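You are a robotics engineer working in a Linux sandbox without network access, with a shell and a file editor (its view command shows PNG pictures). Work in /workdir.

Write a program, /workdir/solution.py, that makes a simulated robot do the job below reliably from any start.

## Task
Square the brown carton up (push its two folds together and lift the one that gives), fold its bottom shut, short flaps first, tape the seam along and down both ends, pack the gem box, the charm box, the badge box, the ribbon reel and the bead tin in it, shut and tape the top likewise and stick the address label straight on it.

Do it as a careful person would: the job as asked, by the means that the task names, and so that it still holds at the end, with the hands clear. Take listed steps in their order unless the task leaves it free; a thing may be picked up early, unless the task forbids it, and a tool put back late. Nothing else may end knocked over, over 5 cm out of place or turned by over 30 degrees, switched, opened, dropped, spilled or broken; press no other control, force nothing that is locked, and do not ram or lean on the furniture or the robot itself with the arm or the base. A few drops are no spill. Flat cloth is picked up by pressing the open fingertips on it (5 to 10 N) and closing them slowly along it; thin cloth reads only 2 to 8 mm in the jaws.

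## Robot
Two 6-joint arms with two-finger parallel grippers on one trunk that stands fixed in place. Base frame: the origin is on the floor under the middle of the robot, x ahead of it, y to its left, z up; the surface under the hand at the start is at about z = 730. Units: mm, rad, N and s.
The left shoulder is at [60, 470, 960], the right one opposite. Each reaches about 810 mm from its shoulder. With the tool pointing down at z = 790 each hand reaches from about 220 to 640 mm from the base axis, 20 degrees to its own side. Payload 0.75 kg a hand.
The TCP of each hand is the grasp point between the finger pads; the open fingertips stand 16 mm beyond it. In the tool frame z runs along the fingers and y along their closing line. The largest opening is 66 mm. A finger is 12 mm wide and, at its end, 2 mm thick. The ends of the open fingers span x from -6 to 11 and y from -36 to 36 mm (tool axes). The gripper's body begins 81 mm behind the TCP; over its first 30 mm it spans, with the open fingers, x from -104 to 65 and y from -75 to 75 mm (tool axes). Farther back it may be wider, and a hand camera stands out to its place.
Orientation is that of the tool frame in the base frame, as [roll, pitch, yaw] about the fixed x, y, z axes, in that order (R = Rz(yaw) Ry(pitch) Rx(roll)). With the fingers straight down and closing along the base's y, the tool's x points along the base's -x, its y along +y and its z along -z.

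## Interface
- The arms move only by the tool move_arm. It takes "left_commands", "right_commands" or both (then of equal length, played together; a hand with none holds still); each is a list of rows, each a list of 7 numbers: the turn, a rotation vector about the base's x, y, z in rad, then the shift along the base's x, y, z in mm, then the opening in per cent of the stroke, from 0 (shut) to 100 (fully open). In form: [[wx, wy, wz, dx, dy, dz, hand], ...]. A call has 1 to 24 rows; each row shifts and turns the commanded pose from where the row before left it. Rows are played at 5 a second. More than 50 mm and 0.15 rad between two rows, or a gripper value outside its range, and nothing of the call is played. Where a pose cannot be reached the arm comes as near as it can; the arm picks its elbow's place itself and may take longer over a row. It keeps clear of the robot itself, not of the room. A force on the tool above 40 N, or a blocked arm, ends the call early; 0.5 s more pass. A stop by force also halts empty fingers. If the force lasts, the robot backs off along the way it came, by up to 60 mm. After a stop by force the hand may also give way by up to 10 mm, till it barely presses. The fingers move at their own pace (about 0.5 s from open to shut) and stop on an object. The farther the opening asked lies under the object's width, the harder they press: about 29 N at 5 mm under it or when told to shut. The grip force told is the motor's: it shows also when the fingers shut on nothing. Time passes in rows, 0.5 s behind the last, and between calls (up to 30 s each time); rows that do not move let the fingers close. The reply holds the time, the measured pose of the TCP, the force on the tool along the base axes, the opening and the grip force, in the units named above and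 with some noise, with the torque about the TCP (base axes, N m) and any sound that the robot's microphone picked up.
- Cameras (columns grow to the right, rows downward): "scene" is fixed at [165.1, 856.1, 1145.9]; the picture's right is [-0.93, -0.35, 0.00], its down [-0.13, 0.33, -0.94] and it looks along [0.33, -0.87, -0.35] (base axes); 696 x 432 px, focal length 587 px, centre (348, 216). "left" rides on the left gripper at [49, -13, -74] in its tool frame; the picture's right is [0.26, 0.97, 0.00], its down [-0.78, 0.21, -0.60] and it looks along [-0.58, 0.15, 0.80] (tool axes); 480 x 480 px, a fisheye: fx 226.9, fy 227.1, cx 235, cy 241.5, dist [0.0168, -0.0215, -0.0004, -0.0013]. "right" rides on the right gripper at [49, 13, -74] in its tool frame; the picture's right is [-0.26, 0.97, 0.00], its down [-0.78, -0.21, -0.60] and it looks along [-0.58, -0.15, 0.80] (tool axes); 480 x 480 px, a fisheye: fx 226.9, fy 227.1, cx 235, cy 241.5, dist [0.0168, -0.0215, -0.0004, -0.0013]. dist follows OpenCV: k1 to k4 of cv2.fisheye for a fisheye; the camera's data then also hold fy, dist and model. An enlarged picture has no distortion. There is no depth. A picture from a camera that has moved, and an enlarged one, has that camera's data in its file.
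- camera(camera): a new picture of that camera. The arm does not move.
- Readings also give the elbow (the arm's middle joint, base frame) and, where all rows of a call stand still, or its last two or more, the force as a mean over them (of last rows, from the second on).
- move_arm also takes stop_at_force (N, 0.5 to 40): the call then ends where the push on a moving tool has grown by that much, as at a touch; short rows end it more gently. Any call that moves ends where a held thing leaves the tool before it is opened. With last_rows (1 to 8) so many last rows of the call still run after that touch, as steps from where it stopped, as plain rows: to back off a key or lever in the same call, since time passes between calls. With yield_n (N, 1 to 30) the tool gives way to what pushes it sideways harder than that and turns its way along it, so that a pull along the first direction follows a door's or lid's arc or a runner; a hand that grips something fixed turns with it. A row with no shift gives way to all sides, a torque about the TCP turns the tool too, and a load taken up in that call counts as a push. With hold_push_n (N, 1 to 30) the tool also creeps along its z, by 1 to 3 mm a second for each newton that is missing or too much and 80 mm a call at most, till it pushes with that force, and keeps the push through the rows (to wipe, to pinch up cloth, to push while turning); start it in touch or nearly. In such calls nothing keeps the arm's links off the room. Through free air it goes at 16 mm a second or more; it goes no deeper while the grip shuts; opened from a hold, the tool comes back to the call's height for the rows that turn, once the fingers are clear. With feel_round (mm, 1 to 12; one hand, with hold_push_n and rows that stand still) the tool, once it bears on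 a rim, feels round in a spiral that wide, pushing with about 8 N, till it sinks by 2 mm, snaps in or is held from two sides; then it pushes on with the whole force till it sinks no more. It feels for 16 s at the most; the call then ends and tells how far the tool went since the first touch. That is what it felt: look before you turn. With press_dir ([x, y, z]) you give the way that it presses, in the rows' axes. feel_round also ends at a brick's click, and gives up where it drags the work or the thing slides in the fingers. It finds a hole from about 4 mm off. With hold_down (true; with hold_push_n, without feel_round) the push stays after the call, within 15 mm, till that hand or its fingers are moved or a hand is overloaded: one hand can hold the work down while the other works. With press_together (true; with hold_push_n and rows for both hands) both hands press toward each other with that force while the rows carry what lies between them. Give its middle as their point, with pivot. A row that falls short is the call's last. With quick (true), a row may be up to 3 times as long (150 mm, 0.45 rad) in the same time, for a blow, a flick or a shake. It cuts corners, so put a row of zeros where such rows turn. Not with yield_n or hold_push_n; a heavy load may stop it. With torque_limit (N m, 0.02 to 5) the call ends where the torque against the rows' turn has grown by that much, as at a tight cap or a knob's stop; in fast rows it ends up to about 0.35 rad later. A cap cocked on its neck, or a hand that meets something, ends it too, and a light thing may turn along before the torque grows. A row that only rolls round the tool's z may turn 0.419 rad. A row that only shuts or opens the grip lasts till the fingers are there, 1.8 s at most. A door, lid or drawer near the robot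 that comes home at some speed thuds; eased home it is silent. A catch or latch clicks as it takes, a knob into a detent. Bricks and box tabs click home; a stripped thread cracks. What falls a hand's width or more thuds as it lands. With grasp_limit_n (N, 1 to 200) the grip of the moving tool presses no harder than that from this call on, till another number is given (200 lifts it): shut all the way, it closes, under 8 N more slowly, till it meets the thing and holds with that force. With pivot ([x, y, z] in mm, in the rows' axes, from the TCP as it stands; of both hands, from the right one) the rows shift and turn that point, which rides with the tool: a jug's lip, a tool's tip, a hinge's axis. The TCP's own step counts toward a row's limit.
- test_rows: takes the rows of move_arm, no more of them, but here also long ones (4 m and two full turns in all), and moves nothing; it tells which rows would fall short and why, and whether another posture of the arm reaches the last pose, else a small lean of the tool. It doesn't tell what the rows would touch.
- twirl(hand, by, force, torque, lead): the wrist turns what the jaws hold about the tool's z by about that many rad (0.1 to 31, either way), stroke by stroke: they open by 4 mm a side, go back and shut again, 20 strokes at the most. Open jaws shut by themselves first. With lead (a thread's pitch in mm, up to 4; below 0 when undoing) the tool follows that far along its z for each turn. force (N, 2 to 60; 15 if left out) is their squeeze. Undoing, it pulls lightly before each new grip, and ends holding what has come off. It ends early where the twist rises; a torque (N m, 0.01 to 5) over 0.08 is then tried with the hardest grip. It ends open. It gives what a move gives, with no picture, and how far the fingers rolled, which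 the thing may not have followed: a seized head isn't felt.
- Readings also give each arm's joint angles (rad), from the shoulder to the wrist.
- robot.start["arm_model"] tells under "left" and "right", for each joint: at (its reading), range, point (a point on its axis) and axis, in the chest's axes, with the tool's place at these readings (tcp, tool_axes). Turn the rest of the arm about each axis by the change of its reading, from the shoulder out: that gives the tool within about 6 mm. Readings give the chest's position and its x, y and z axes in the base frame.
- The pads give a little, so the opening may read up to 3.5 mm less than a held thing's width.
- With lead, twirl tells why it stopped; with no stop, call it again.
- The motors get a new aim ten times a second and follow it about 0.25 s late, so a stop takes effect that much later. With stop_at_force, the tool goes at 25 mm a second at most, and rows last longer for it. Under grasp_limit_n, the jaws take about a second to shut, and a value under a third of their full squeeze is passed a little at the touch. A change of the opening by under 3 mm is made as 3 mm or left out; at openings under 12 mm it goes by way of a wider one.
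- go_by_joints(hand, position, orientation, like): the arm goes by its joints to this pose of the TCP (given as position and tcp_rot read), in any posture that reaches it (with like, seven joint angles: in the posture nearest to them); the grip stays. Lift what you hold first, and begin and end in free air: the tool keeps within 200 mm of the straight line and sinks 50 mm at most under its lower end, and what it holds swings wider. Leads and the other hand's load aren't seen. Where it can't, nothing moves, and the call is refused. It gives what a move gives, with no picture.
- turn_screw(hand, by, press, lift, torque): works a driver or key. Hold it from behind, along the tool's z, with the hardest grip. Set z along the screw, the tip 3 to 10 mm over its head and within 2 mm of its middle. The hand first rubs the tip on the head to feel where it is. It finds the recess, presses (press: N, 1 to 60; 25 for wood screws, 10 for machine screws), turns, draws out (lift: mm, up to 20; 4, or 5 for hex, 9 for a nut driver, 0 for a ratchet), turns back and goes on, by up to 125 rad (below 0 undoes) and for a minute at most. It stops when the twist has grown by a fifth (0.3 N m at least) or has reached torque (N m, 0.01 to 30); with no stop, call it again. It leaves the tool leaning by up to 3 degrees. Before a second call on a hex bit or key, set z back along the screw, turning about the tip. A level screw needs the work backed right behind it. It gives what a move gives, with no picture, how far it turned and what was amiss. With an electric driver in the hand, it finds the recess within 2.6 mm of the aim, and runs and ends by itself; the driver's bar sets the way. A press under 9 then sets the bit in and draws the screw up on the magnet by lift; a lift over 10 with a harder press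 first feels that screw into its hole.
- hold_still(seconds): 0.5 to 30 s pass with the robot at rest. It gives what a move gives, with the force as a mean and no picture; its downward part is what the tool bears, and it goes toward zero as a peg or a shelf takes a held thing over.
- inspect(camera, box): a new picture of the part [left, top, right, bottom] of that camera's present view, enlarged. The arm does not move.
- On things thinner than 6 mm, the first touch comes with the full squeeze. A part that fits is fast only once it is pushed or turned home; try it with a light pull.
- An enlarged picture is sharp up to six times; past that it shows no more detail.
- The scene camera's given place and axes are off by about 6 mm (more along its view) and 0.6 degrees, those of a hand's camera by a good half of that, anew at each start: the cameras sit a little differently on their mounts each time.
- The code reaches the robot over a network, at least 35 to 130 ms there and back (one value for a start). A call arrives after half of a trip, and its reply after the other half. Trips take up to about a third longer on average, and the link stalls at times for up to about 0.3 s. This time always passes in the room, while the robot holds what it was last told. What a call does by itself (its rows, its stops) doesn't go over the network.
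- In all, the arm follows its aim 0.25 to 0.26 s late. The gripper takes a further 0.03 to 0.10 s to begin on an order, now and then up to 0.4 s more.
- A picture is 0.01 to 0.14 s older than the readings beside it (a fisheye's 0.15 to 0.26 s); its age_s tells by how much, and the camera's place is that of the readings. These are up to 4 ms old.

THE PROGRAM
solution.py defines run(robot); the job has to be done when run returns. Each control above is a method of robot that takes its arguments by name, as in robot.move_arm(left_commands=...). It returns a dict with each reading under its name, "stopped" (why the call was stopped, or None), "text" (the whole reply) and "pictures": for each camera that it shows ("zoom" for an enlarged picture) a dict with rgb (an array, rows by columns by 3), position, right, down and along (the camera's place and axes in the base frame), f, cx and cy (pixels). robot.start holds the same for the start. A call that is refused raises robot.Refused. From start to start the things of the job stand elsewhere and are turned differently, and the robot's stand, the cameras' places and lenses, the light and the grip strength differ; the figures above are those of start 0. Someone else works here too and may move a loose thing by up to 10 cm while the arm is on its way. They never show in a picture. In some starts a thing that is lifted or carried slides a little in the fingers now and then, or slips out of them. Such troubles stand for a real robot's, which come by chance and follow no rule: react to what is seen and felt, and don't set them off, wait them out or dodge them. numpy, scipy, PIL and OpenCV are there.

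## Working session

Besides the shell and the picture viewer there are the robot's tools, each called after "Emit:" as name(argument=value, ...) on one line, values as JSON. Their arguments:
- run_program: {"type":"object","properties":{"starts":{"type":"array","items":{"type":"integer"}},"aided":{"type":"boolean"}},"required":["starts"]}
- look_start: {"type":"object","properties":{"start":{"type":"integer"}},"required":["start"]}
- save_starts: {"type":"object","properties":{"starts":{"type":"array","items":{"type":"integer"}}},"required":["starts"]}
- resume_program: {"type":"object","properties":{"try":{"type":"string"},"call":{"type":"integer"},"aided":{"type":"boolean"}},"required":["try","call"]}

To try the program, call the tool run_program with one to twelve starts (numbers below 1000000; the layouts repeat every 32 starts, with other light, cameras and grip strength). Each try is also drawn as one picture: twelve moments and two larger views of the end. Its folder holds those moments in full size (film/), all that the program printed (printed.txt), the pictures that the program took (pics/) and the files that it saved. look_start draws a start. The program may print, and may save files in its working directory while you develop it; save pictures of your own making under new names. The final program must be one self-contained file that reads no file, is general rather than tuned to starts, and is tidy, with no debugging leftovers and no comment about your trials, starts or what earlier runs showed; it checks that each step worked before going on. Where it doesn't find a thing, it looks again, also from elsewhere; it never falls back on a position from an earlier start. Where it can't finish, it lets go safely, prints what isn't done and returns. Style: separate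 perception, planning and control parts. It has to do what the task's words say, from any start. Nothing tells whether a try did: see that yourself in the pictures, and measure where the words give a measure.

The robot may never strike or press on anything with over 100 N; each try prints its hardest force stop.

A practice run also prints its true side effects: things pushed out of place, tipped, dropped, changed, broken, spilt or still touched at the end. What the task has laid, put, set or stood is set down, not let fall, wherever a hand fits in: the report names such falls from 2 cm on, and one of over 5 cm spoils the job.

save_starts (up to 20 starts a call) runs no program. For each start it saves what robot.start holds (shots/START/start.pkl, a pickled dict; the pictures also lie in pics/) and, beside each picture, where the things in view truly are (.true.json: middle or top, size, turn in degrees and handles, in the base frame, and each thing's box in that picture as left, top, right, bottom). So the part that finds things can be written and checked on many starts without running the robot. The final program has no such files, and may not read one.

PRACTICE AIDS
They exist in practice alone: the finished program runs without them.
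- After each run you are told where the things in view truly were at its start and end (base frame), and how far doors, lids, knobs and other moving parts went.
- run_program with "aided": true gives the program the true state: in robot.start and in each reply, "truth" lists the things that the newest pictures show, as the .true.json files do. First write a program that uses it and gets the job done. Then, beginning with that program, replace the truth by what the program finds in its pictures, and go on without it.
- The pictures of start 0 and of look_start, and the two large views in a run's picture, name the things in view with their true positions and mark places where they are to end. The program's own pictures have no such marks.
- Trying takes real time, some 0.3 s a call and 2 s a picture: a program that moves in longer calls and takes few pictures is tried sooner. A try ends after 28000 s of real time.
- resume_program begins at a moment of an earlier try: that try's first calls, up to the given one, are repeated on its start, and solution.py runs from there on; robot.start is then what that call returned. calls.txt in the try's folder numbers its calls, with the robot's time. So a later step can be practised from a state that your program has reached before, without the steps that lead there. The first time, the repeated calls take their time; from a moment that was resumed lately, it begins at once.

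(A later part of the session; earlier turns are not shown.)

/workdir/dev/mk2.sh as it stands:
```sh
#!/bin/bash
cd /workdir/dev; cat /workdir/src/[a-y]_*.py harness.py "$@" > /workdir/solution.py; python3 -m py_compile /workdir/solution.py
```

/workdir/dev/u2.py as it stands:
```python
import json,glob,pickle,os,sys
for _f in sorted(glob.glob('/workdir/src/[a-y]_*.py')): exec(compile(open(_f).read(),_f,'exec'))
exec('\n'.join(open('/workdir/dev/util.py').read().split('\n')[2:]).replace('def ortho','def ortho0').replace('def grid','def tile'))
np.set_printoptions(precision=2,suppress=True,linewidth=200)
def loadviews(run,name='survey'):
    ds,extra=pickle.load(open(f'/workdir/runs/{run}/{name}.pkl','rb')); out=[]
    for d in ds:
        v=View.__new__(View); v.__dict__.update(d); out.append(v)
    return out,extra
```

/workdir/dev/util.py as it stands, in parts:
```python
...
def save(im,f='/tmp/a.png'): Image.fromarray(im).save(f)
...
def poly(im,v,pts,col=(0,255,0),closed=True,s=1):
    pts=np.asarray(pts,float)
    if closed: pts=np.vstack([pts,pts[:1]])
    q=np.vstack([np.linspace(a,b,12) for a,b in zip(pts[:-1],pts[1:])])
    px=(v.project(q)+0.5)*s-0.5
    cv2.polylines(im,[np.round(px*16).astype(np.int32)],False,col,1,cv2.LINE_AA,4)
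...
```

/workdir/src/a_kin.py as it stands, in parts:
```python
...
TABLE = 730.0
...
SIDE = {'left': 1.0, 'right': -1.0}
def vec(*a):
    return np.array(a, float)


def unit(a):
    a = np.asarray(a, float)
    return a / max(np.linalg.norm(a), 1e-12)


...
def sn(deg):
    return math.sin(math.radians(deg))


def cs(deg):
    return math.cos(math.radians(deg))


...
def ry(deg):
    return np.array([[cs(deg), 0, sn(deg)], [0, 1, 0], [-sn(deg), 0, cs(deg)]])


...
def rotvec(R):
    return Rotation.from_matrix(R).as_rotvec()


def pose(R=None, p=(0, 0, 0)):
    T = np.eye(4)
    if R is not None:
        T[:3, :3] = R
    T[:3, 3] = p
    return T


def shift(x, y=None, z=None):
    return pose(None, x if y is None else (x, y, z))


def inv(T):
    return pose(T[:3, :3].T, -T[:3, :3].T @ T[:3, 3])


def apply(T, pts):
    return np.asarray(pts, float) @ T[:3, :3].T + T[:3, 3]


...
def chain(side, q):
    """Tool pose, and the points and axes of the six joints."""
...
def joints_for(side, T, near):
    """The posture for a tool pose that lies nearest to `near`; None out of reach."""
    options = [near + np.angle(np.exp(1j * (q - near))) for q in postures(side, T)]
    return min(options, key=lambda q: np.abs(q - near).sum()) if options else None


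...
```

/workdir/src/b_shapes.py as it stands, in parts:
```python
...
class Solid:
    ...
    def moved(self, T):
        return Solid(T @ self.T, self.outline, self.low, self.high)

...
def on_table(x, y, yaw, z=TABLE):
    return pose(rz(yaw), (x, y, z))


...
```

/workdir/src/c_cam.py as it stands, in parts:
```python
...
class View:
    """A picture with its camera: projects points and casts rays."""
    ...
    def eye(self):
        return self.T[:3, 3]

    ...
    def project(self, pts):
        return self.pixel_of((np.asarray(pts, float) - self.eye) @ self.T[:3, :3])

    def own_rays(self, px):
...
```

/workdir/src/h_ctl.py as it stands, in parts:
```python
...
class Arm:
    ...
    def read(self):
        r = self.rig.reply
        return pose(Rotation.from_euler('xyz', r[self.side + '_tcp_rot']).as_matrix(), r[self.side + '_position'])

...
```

View /tmp/a.png

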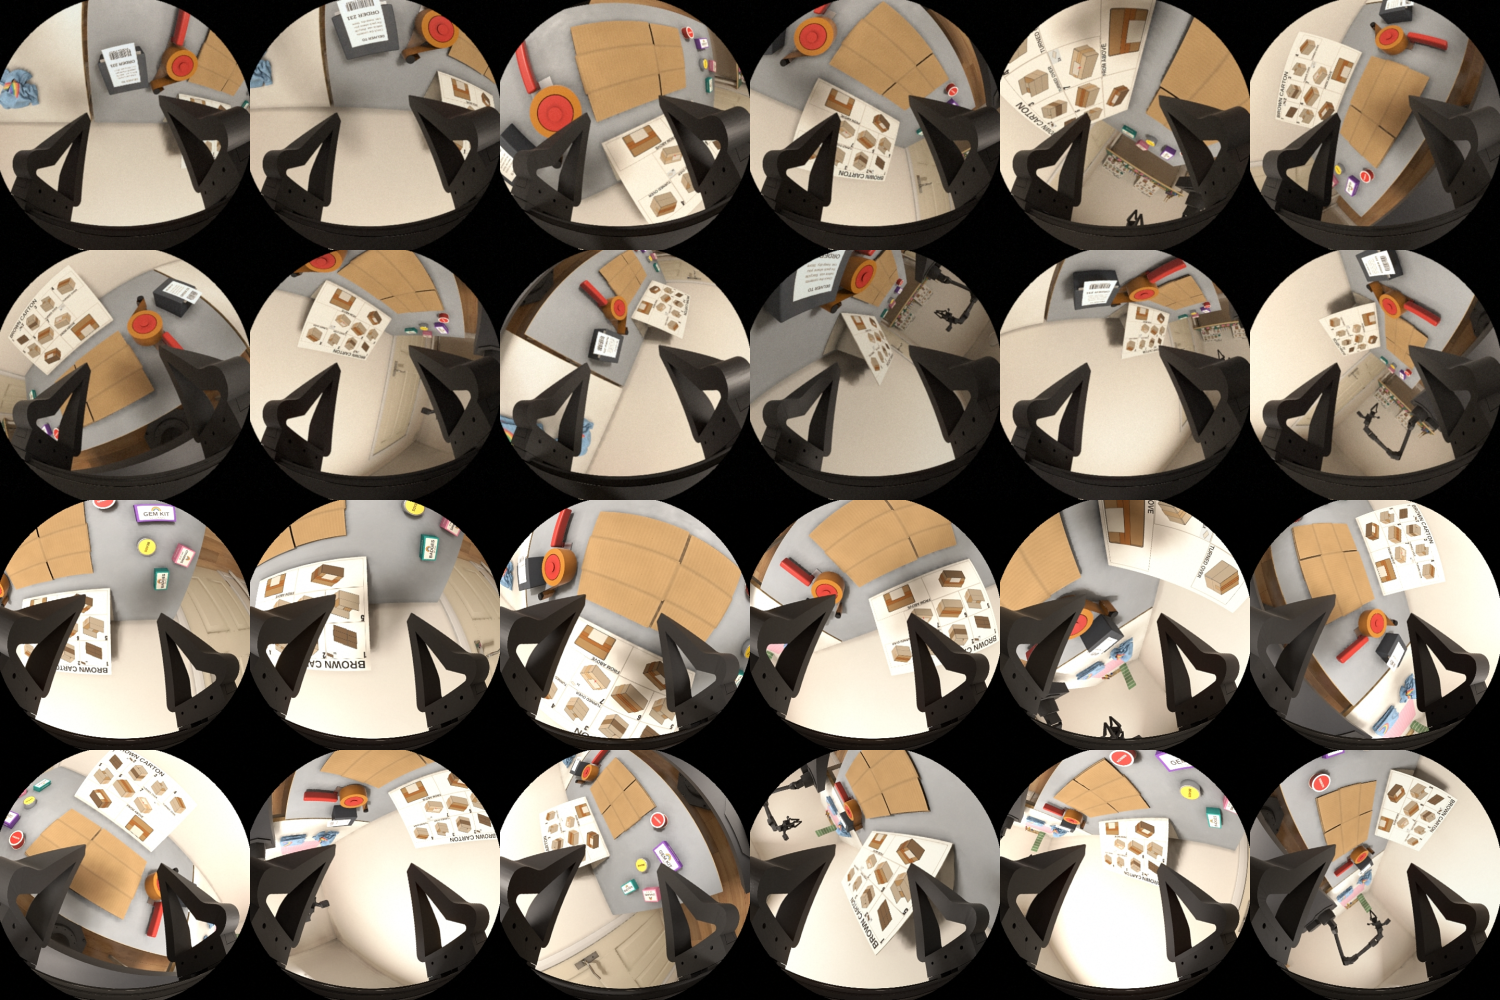

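```bash
cd /workdir/dev; python3 - <<'E'
exec(open('u2.py').read())
ims=[]
for run in ('069_start10','069_start3'):
  V,T=loadviews(run)
  for s in SIDE:
    W=[v for v in V if v.side==s]
    print(s,np.mean([v.on_tool[:3,3] for v in W],0),np.std([v.on_tool[:3,3] for v in W],0),np.mean([v.opening for v in W]))
    m=np.sort(np.array([v.rgb.max(2) for v in W]),0)[-2]
    v=W[0].moved(W[0].on_tool)
    for k in (1,-1):
        c=v.project(vec(1.5,k*34,10)).round().astype(int)
        im=cv2.resize(np.dstack([m]*3),None,fx=5,fy=5,interpolation=cv2.INTER_CUBIC)
        im=np.clip(im*1.3,0,255).astype(np.uint8)
        for a,b in (((-4,33,16),(7,33,16)),((7,33,16),(7,35,16)),((7,35,16),(7+20*.2,35+20*.435,-4)),((-4,33,16),(-4-20*.374,33+20*.087,-4)),((7,33,16),(7+20*.2,33+20*.087,-4))):
            poly(im,v,np.array([a,b])*(1,k,1),s=5,closed=False)
        ims.append(im[(c[1]-36)*5:(c[1]+36)*5,(c[0]-36)*5:(c[0]+36)*5])
save(tile(ims,4))
E
```

```text
left [ 48.39 -12.39 -74.03] [0.64 0.45 0.45] 66.0
right [ 48.34  12.78 -74.62] [0.43 0.55 0.27] 66.0
left [ 48.46 -12.3  -73.98] [0.67 0.39 0.34] 66.10000000000001
right [ 48.39  12.78 -74.67] [0.46 0.47 0.26] 66.10000000000001
```

View /tmp/a.png

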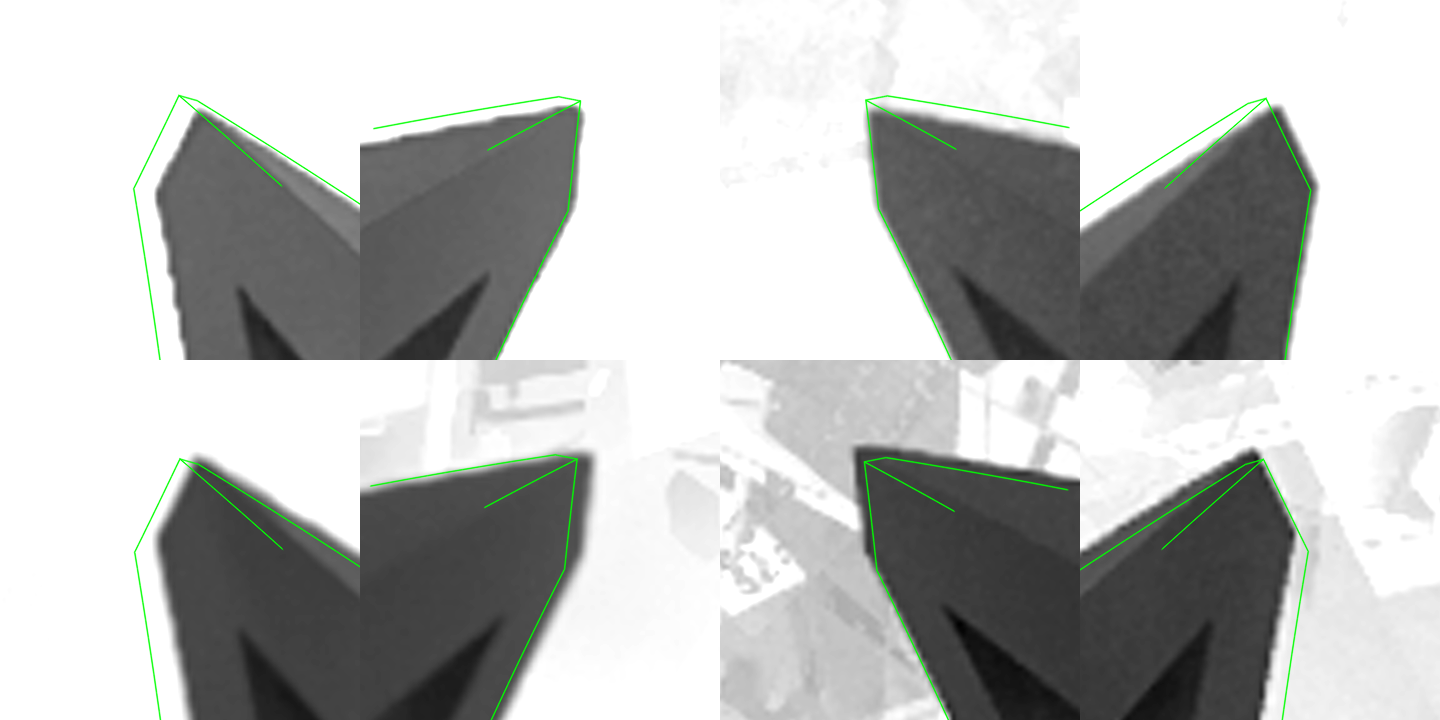

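```bash
cd /workdir/src; cat >> c_cam.py <<'E'

    def flattened(self, T, xs, ys):
        """The picture as it falls on the x-y plane of the pose T, and the pixel that each place comes from."""
        X, Y = np.meshgrid(xs, ys, indexing='ij')
        px = self.project(apply(T, np.dstack([X, Y, np.zeros_like(X)]))).astype(np.float32)
        return cv2.remap(self.rgb, px, None, cv2.INTER_CUBIC), px

    def shows(self, px):
        return (np.linalg.norm(px - self.c, axis=-1) < 228) & (px > 3).all(-1) & (px < (self.w - 4, self.h - 4)).all(-1)


def sample(image, px):
    px = np.asarray(px, np.float32)
    flat = px.reshape(-1, 2)
    padded = np.vstack([flat, np.zeros((-len(flat) % 1024 or 1024, 2), np.float32)]).reshape(-1, 1024, 2)
    values = cv2.remap(image, padded, None, cv2.INTER_LINEAR).reshape(padded.shape[0] * 1024, -1)[:len(flat)]
    return values.reshape(px.shape[:-1] + image.shape[2:])


def find_edges(image, px, normals, reach):
    """How far along its normal from each pixel the image falls most steeply, and by how much it falls."""
    t = np.arange(-math.ceil(reach) - 2, math.ceil(reach) + 2.1, 0.5)
    profile = sample(image, px[:, None] + t[:, None] * normals[:, None])
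    fall = ndimage.convolve1d(profile, vec(-1, -2, -2, 0, 2, 2, 1) / 5, axis=1)[:, 3:-3]
    t = t[3:-3]
    k = np.clip((fall * (1 - 0.3 * (t / t[-1]) ** 2)).argmax(1), 1, len(t) - 2)
    a, b, c = (fall[np.arange(len(k)), k + d] for d in (-1, 0, 1))
    peak = (b >= a - 0.02 * np.abs(b)) & (b >= c - 0.02 * np.abs(b))
    return t[k] + 0.25 * np.clip((a - c) / np.minimum(a - 2 * b + c, -1e-9), -2, 2), b * peak
E
cat > d_cal.py <<'E'


# ---------------------------------------------------------------- perception: the arms' own errors
MATCH_PLANES = ((shift(0, 0, 755), np.arange(230, 760, 1.25), np.arange(-660, 660, 1.25)),
                (pose(ry(-60), (680, 0, TABLE)), np.arange(-80, 380, 1.25), np.arange(-420, 420, 1.25)))


def finger_mask(views):
    """Where the fingers stand in one camera's pictures: they alone stay dark throughout."""
    bright = np.sort([v.rgb.max(2) for v in views], 0)[-2]
    dark = (bright < 0.55 * np.percentile(bright, 80)).astype(np.uint8)
    return cv2.dilate(dark, np.ones((9, 9))).astype(np.float32)


def features(view, mask, plane):
    """Places on the plane, pixels and descriptors of the marks in a picture."""
    flat, px = view.flattened(*plane)
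    usable = view.shows(px) & (cv2.remap(mask, px, None, cv2.INTER_NEAREST) == 0)
    grey = cv2.cvtColor(flat, cv2.COLOR_RGB2GRAY)
    sift = cv2.SIFT_create(700, contrastThreshold=0.02, enable_precise_upscale=True)
    marks = {(round(k.pt[0]), round(k.pt[1])): k for k in sift.detect(grey, usable.astype(np.uint8)) if k.size < 20}
    for k in marks.values():
        k.angle = 0
    marks, descriptors = sift.compute(grey, list(marks.values()))
    if len(marks) < 3:
        return None
    at = np.array([k.pt for k in marks])
    return at * 1.25, sample(px, at), descriptors


def matches(a, b):
    square = lambda m: (m ** 2).sum(1)
    d = np.sqrt(np.maximum(square(a[2])[:, None] + square(b[2]) - 2 * a[2] @ b[2].T, 0))
    d[np.linalg.norm(a[0][:, None] - b[0], axis=2) > 150] = 1e3
    i = np.arange(len(d))
    first, second = np.argsort(d, 1)[:, :2].T
    good = (d[i, first] < np.minimum(0.7 * d[i, second], 230)) & (d.argmin(0)[first] == i)
    return i[good], first[good]


def finger_edges(views):
    """Points on the outlines of the open fingertips, with the pixels and normals at which they are seen."""
    image = np.mean([cv2.cvtColor(v.rgb, cv2.COLOR_RGB2GRAY) for v in views], 0).astype(np.float32)
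    view = views[0].moved(views[0].on_tool)
    half = np.mean([v.opening for v in views]) / 2
    lines = (((-4, 0, 16), (7, 0, 16)), ((7, 2, 16), (10.3, 9, 0)), ((-4, 0, 16), (-10, 1.4, 0)))
    points, seen, normals = [], [], []
    for sign in (1, -1):
        ends = (np.array(lines) + (0, half, 0)) * (1, sign, 1)
        pts = np.vstack([a + np.linspace(0.2, 0.8, 7)[:, None] * (b - a) for a, b in ends])
        px = view.project(pts)
        along = np.repeat([unit(b - a) for a, b in view.project(ends)], 7, 0)
        n = along[:, ::-1] * (1, -1)
        n *= np.sign(((px - px.mean(0)) * n).sum(1))[:, None]
        slide = np.zeros(2)
        for reach in (12, 5, 3):
            off = find_edges(-image, px + slide, n, reach)[0]
            found = px + slide + off[:, None] * n
            slide = slide + least_squares(lambda s: n @ s - off, np.zeros(2), loss='cauchy').x
        points, seen, normals = points + [pts], seen + [found], normals + [n]
    return np.vstack(points), np.vstack(seen), np.vstack(normals)


def mount_pose(x):
    return pose(Rotation.from_rotvec(x[:3]).as_matrix(), x[3:])


def calibrate(views):
    """Each arm's joint offsets and camera mount, found so that the rays to the same marks meet."""
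    own = {s: [v for v in views if v.side == s] for s in SIDE}
    masks = {s: finger_mask(own[s]) for s in SIDE}
    tips = {s: finger_edges(own[s]) for s in SIDE}
    pairs, rays = [], []
    for plane in MATCH_PLANES:
        found = [features(v, masks[v.side], plane) for v in views]
        for j, i in zip(*np.tril_indices(len(views), -1)):
            if found[i] and found[j] and np.linalg.norm(views[i].eye - views[j].eye) > 40:
                a, b = matches(found[i], found[j])
                pairs += [(i, j)] * len(a)
                rays.append(np.stack([views[i].own_rays(found[i][1][a]), views[j].own_rays(found[j][1][b])], 1))
    pairs, rays = np.array(pairs), np.vstack(rays)
    spread = np.tile([0.05] * 6 + [0.006] * 3 + [3.0] * 3, 2)
    parts = lambda x: dict(zip(SIDE, (x * spread).reshape(2, 12)))

    def cameras(x):
        p = parts(x)
        return np.array([chain(v.side, v.q + p[v.side][:6])[0] @ v.on_tool @ mount_pose(p[v.side][6:]) for v in views])

    def misses(x):
        C = cameras(x)[pairs]
        d = np.einsum('nkij,nkj->nki', C[..., :3, :3], rays)
        across = np.cross((C[:, 1, :3, 3] - C[:, 0, :3, 3])[:, None], d)
        return views[0].f[0] * (across[:, 0] * d[:, 1]).sum(1) / np.sqrt((across ** 2).sum((1, 2)))

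    def tip_misses(x):
        return np.concatenate([
            ((own[s][0].moved(own[s][0].on_tool @ mount_pose(p[6:])).project(tips[s][0]) - tips[s][1]) * tips[s][2]).sum(1)
            for s, p in parts(x).items()])

    crowd = np.unique(pairs, axis=0, return_inverse=True, return_counts=True)
    share = 1 / np.sqrt(1 + crowd[2][crowd[1].ravel()] / 6)
    x = np.zeros(24)
    for scale in np.r_[np.geomspace(15, 0.6, 12), 0.6, 0.6]:
        w = share / np.hypot(scale, misses(x))
        w_tip = 1 / np.hypot(max(scale, 0.7), tip_misses(x))
        x = gauss_newton(lambda x: np.r_[w * misses(x), w_tip * tip_misses(x), x], x, 1e-3)
    meets = np.abs(misses(x)) < 1
    sides = np.array([v.side for v in views])[pairs[meets]]
    found = {s: (p[:6], mount_pose(p[6:])) for s, p in parts(x).items()}
    return found, min(np.sum(sides == s) for s in SIDE), meets.mean()


def gauss_newton(residuals, x, h):
    r = residuals(x)
    J = np.column_stack([(residuals(x + h * e) - r) / h for e in np.eye(len(x))])
    return x - np.linalg.lstsq(J, r, rcond=None)[0]
E
cd ../dev; cat > d2.py <<'E'
exec(open('u2.py').read())
def prep(V,mode):
    for s in SIDE:
        W=[v for v in V if v.side==s]
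        M=pose(Rotation.from_matrix([v.on_tool[:3,:3] for v in W]).mean().as_matrix(),np.mean([v.on_tool[:3,3] for v in W],0))
        for v in W:
            if mode: v.q=joints_for(s,View(v.pic).T@inv(M),v.q)
            v.on_tool=M
if __name__=='__main__':
  for run in sys.argv[1:]:
    for mode in (0,1):
        V,T=loadviews(run); prep(V,mode); t=time.time()
        f,n,frac=calibrate(V); print(run,mode,n,'%.2f'%frac,'%.1fs'%(time.time()-t))
        for s in SIDE: print('   ',np.degrees(f[s][0]),np.degrees(rotvec(f[s][1][:3,:3])),f[s][1][:3,3])
E
python3 d2.py 069_start10 069_start3 069_start15 069_start20
```

```text
069_start10 0 9340 0.81 10.8s
    [ 1.3   0.42  0.15 -3.95 -3.04  2.81] [ 0.06 -0.24 -0.13] [-0.57 -0.74  2.31]
    [-1.12  0.11  0.05  2.98 -2.44 -4.84] [ 0.13 -0.13 -0.06] [-0.53 -0.15 -2.89]
069_start10 1 9356 0.81 10.7s
    [ 1.37  0.43  0.05 -3.97 -3.    2.8 ] [ 0.1  -0.2  -0.11] [-0.62 -0.72  2.39]
    [-1.15  0.11  0.03  3.   -2.46 -4.81] [ 0.12 -0.13 -0.05] [-0.52 -0.12 -3.04]
069_start3 0 9484 0.87 10.0s
    [ 0.45  0.19  0.08 -1.68 -0.32  1.07] [-0.12  0.02  0.13] [-1.75  0.67 -0.14]
    [ 1.49  0.38 -0.08 -3.73 -0.87 -4.75] [ 0.33 -0.14  0.02] [1.46 1.37 0.52]
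069_start3 1 9476 0.87 9.7s
    [ 0.46  0.18  0.06 -1.7  -0.29  1.05] [-0.16  0.06  0.16] [-1.79  0.66 -0.22]
    [ 1.48  0.41 -0.14 -3.76 -0.9  -4.77] [ 0.32 -0.09  0.05] [1.41 1.32 0.66]
069_start15 0 9796 0.87 9.0s
    [ 0.46  0.39 -0.3  -1.31 -1.98  1.22] [ 0.25 -0.25 -0.02] [-4.24 -0.41  1.37]
    [-0.84  0.13  0.1   2.07 -2.2   0.52] [-0.02  0.06 -0.03] [-0.91  5.44 -1.71]
069_start15 1 9804 0.87 9.1s
    [ 0.49  0.41 -0.31 -1.34 -1.98  1.27] [ 0.27 -0.23 -0.  ] [-4.24 -0.38  1.45]
    [-0.91  0.27 -0.02  2.07 -2.21  0.49] [ 0.05  0.09 -0.  ] [-0.91  5.6  -1.85]
069_start20 0 10510 0.87 9.9s
    [-0.55 -0.33 -0.07  0.39 -0.6  -2.27] [ 0.09 -0.03  0.15] [-1.06  1.1   3.03]
    [-0.43 -0.19 -0.65  1.65 -1.09 -1.5 ] [-0.36  0.   -0.05] [ -1.51  -0.95 -10.18]
069_start20 1 10519 0.87 9.9s
    [-0.51 -0.44 -0.03  0.41 -0.54 -2.26] [0.08 0.01 0.16] [-1.15  1.1   2.91]
    [-0.35 -0.22 -0.64  1.66 -1.08 -1.53] [-0.4  -0.04 -0.06] [ -1.42  -0.98 -10.23]
```

```bash
cd /workdir/dev; cat >> u2.py <<'E'
def calibrated(run):
    f=f'/tmp/cal_{run}.pkl'; V,T=loadviews(run)
    for s in SIDE:
        W=[v for v in V if v.side==s]
        M=pose(Rotation.from_matrix([v.on_tool[:3,:3] for v in W]).mean().as_matrix(),np.mean([v.on_tool[:3,3] for v in W],0))
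        for v in W: v.on_tool=M
    if not os.path.exists(f): pickle.dump(calibrate(V)[0],open(f,'wb'))
    c=pickle.load(open(f,'rb'))
    for v in V: v.T=chain(v.side,v.q+c[v.side][0])[0]@v.on_tool@c[v.side][1]
    return V,T,c
E
python3 - <<'E'
exec(open('u2.py').read())
ims=[]
for run in ('069_start20','069_start15'):
    V,T,c=calibrated(run)
    xs,ys=np.arange(900,200,-1.0),np.arange(750,-750,-1.0)
    S=[]
    for s in SIDE:
        W=[v for v in V if v.side==s]; m=finger_mask(W)
        for v in W:
            im,px=v.flattened(shift(0,0,735),xs,ys); ok=v.shows(px)&(cv2.remap(m,px,None,0)==0)
            d=np.hypot(xs[:,None]-v.eye[0],ys[None]-v.eye[1]); w=ok/(d+200)**12
            S.append((im,w))
    im=(sum(a*w[...,None] for a,w in S)/(sum(w for a,w in S)[...,None]+1e-60)).astype(np.uint8)
    for n,t in T.items():
        if 'centre' in t and 'size' in t: cv2.circle(im,(int(750-t['centre'][1]),int(900-t['centre'][0])),3,(0,255,0),-1)
    ims.append(im); print({n:(t['centre'],t['size'],t['yaw']) for n,t in T.items() if 'gun' in n or 'feeder' in n})
save(tile(ims,1))
E
```

```text
{'label feeder': ([643.0, -350.0, 767.0], [120.0, 118.0, 75.0], -115.0), 'red tape gun': ([549.0, -181.0, 759.0], [307.0, 125.0, 58.0], 2.0)}
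{'red tape gun': ([449.0, -381.0, 759.0], [307.0, 125.0, 58.0], 2.0), 'label feeder': ([491.0, -540.0, 767.0], [120.0, 118.0, 75.0], -90.0)}
```

View /tmp/a.png

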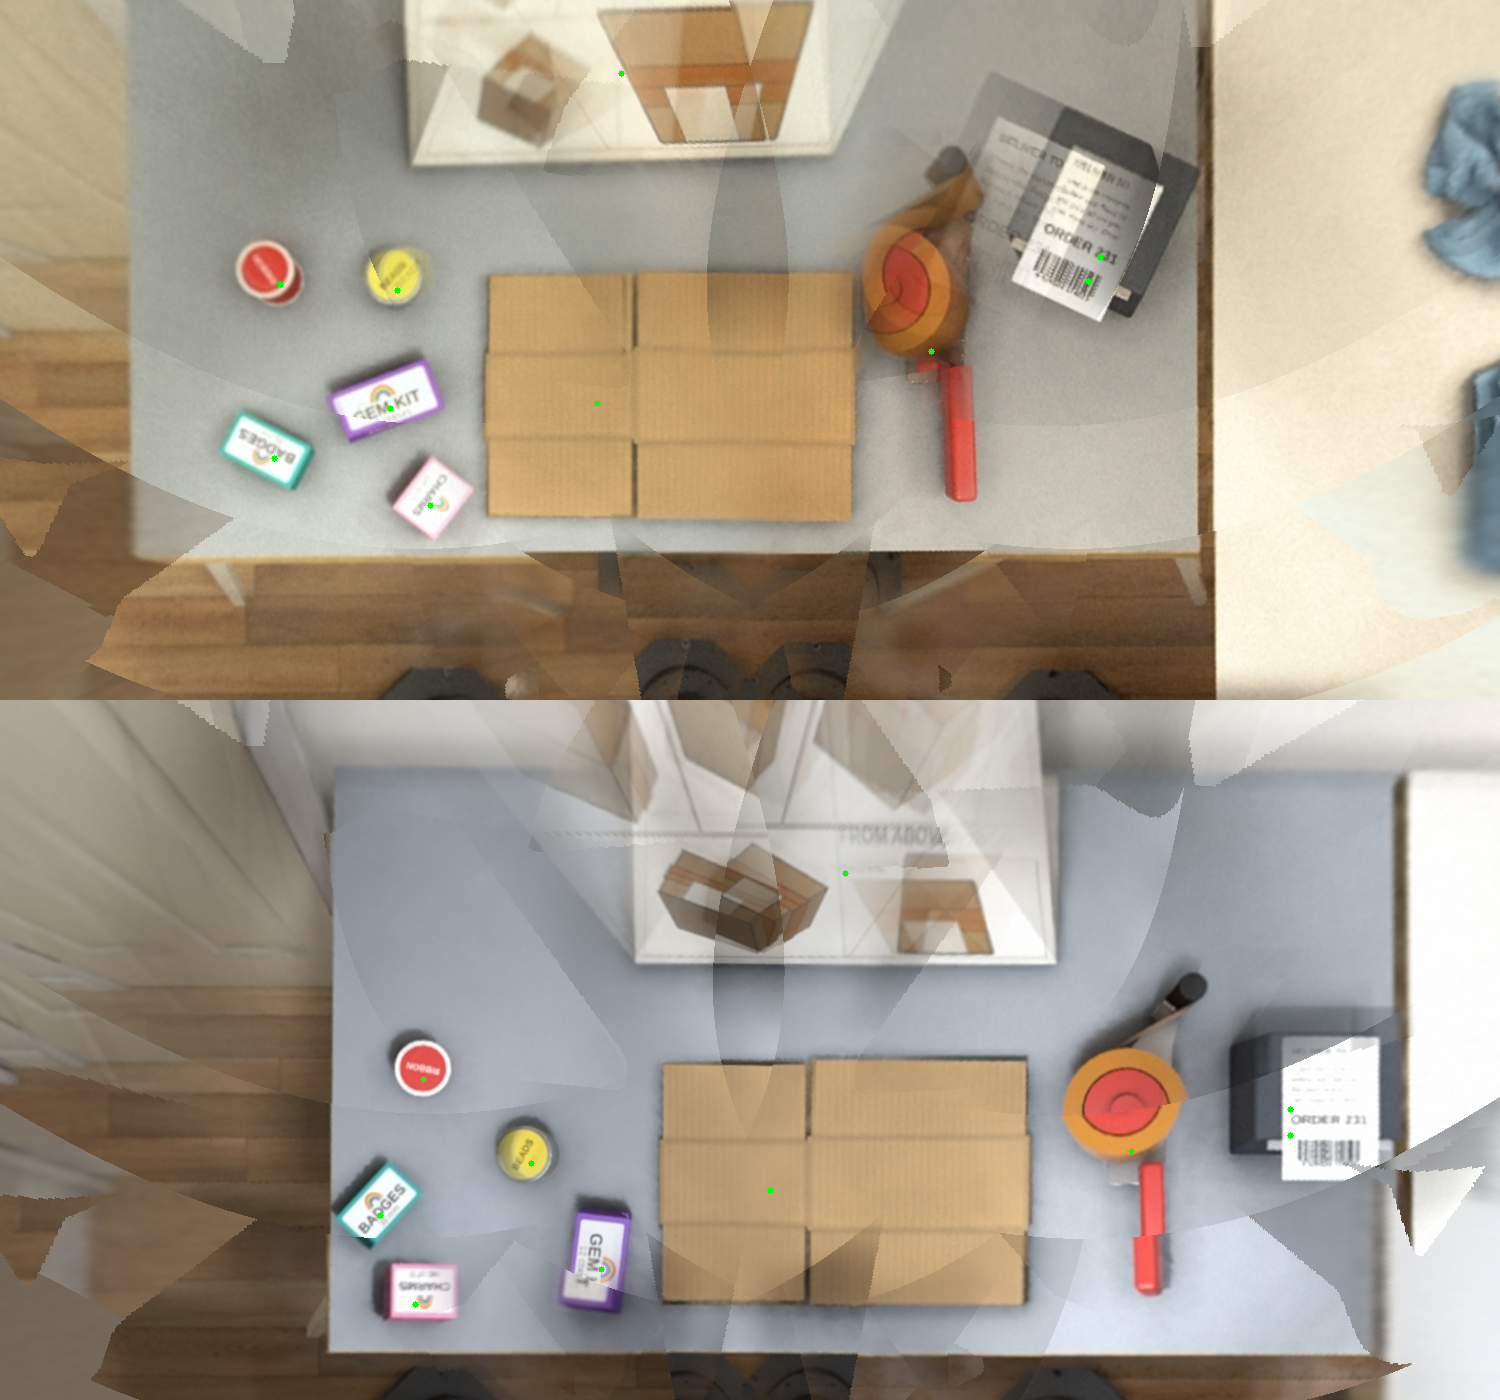

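```bash
cd /workdir/dev
python3 - <<'E'
exec(open('u2.py').read())
for run in ('069_start20','069_start15','069_start10','069_start3'):
    V,T,c=calibrated(run)
    P=lambda n,yaw=0: on_table(*T[n]['centre'][:2],T[n]['yaw']+yaw)
    G=P('red tape gun'); E=G[0,3]-201
    ring=lambda r,z,c=(0,0): np.array([(c[0]+r*cs(a),c[1]+r*sn(a),z) for a in range(0,360,15)])
    border=lambda a,b,z: np.array([(t*(a-1.5),k*(b-1.5),z) for t in np.linspace(-1,1,7) for k in(1,-1)])
    pts={'table':np.array([(E+x,G[1,3]+y,730) for x in (10,370) for y in range(100,700,40)]),
     'carton':apply(P('brown carton'),[(u,v,9) for u in range(-90,250,30) for v in(-90,0,90)]),
     'gem':apply(P('gem box'),border(50,25,28)),'charm':apply(P('charm box'),border(30,25,30)),'badge':apply(P('badge box'),border(37.5,22.5,25)),
     'reel':apply(P('ribbon reel'),ring(17,28)),'tin':apply(P('bead tin'),ring(17,26)),
     'handle':apply(G,[(a,-17.5,40) for a in range(-140,-30,10)]),'roll':apply(G,ring(47,52,(35.5,7.5))),'hub':apply(G,ring(25,54,(35.5,7.5))),
     'floor':np.array([(E-25,y,730) for y in (-300,-250,250,300,350)])}
    for s in SIDE:
        W=[v for v in V if v.side==s]; m=finger_mask(W); col={}
        for n,p in pts.items():
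            C=[]
            for v in W:
                px=v.project(p); d=p-v.eye; ok=v.shows(px)&(sample(m,px)==0)&(np.linalg.norm(d,axis=1)<450)&(-d[:,2]>0.7*np.linalg.norm(d,axis=1))
                C.append(sample(v.rgb.astype(np.float32),px)[ok])
            col[n]=np.vstack(C)
        w=np.median(col['table']/col['table'].mean(1,keepdims=True),0); print(run,s,'white',w)
        o=[]
        for n,C in col.items():
            if len(C)<4: continue
            C=C/w; su=C.sum(1)+30; a=(C[:,0]-(C[:,1]+C[:,2])/2)/su*2; b=(C[:,1]-C[:,2])*1.732/su
            o.append('%s h%d s%d(%d-%d) v%d'%(n,np.degrees(np.arctan2(np.median(b),np.median(a))),*(100*np.percentile(np.hypot(a,b),(50,10,90))),np.median(su-30)/3))
        print('    ',' | '.join(o))
E
```

```text
069_start20 left white [1.01 1.02 0.97]
     table h-5 s0(0-1) v186 | carton h33 s29(28-30) v158 | gem h-81 s16(3-35) v142 | charm h-45 s4(2-21) v186 | badge h177 s13(11-19) v159 | reel h5 s50(11-83) v133 | tin h55 s41(14-46) v188 | handle h3 s66(57-73) v128 | roll h31 s56(55-59) v124 | floor h25 s29(24-33) v106
069_start20 right white [1.04 1.02 0.94]
     table h93 s0(0-1) v167 | carton h33 s30(29-31) v139 | handle h3 s71(61-75) v119 | roll h27 s56(43-72) v100 | hub h4 s75(69-79) v98 | floor h25 s31(30-31) v89
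069_start15 left white [0.96 1.   1.05]
     table h-150 s0(0-0) v165 | carton h32 s29(28-30) v149 | gem h-84 s18(15-32) v132 | charm h-6 s4(1-11) v201 | badge h120 s3(1-46) v158 | reel h4 s36(4-74) v162 | tin h51 s44(8-54) v188 | floor h25 s22(4-28) v53
069_start15 right white [0.96 1.   1.04]
     table h-137 s0(0-0) v162 | carton h32 s29(29-30) v162 | gem h-73 s11(1-36) v134 | tin h50 s42(19-61) v189 | handle h3 s72(59-75) v148 | roll h30 s55(49-57) v147 | hub h3 s74(65-75) v136
069_start10 left white [1.03 1.   0.97]
     table h95 s0(0-1) v174 | carton h33 s29(29-30) v169 | gem h-93 s6(1-25) v191 | charm h-13 s24(6-29) v164 | badge h170 s25(16-41) v116 | reel h3 s46(1-71) v156 | tin h62 s39(11-43) v204 | handle h3 s67(61-75) v140 | roll h30 s55(6-59) v148 | hub h4 s73(68-75) v128 | floor h28 s22(6-27) v53
069_start10 right white [1.05 1.01 0.95]
     table h62 s0(0-1) v146 | carton h34 s30(28-31) v138 | handle h3 s74(60-77) v110 | roll h30 s57(20-63) v119 | hub h3 s75(71-78) v103
069_start3 left white [1.01 1.   0.98]
     table h105 s4(0-22) v134 | carton h34 s25(24-26) v130 | gem h-100 s16(10-36) v118 | charm h-22 s19(13-22) v156 | badge h-178 s22(15-33) v135 | reel h1 s71(62-76) v102 | tin h51 s58(51-61) v173 | floor h24 s24(4-26) v48
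069_start3 right white [1.02 1.01 0.97]
     table h134 s3(0-25) v120 | carton h32 s26(25-27) v114 | charm h-22 s22(17-23) v141 | handle h2 s71(60-73) v90 | roll h30 s54(50-58) v103 | hub h2 s71(64-73) v90 | floor h28 s23(7-26) v47
```

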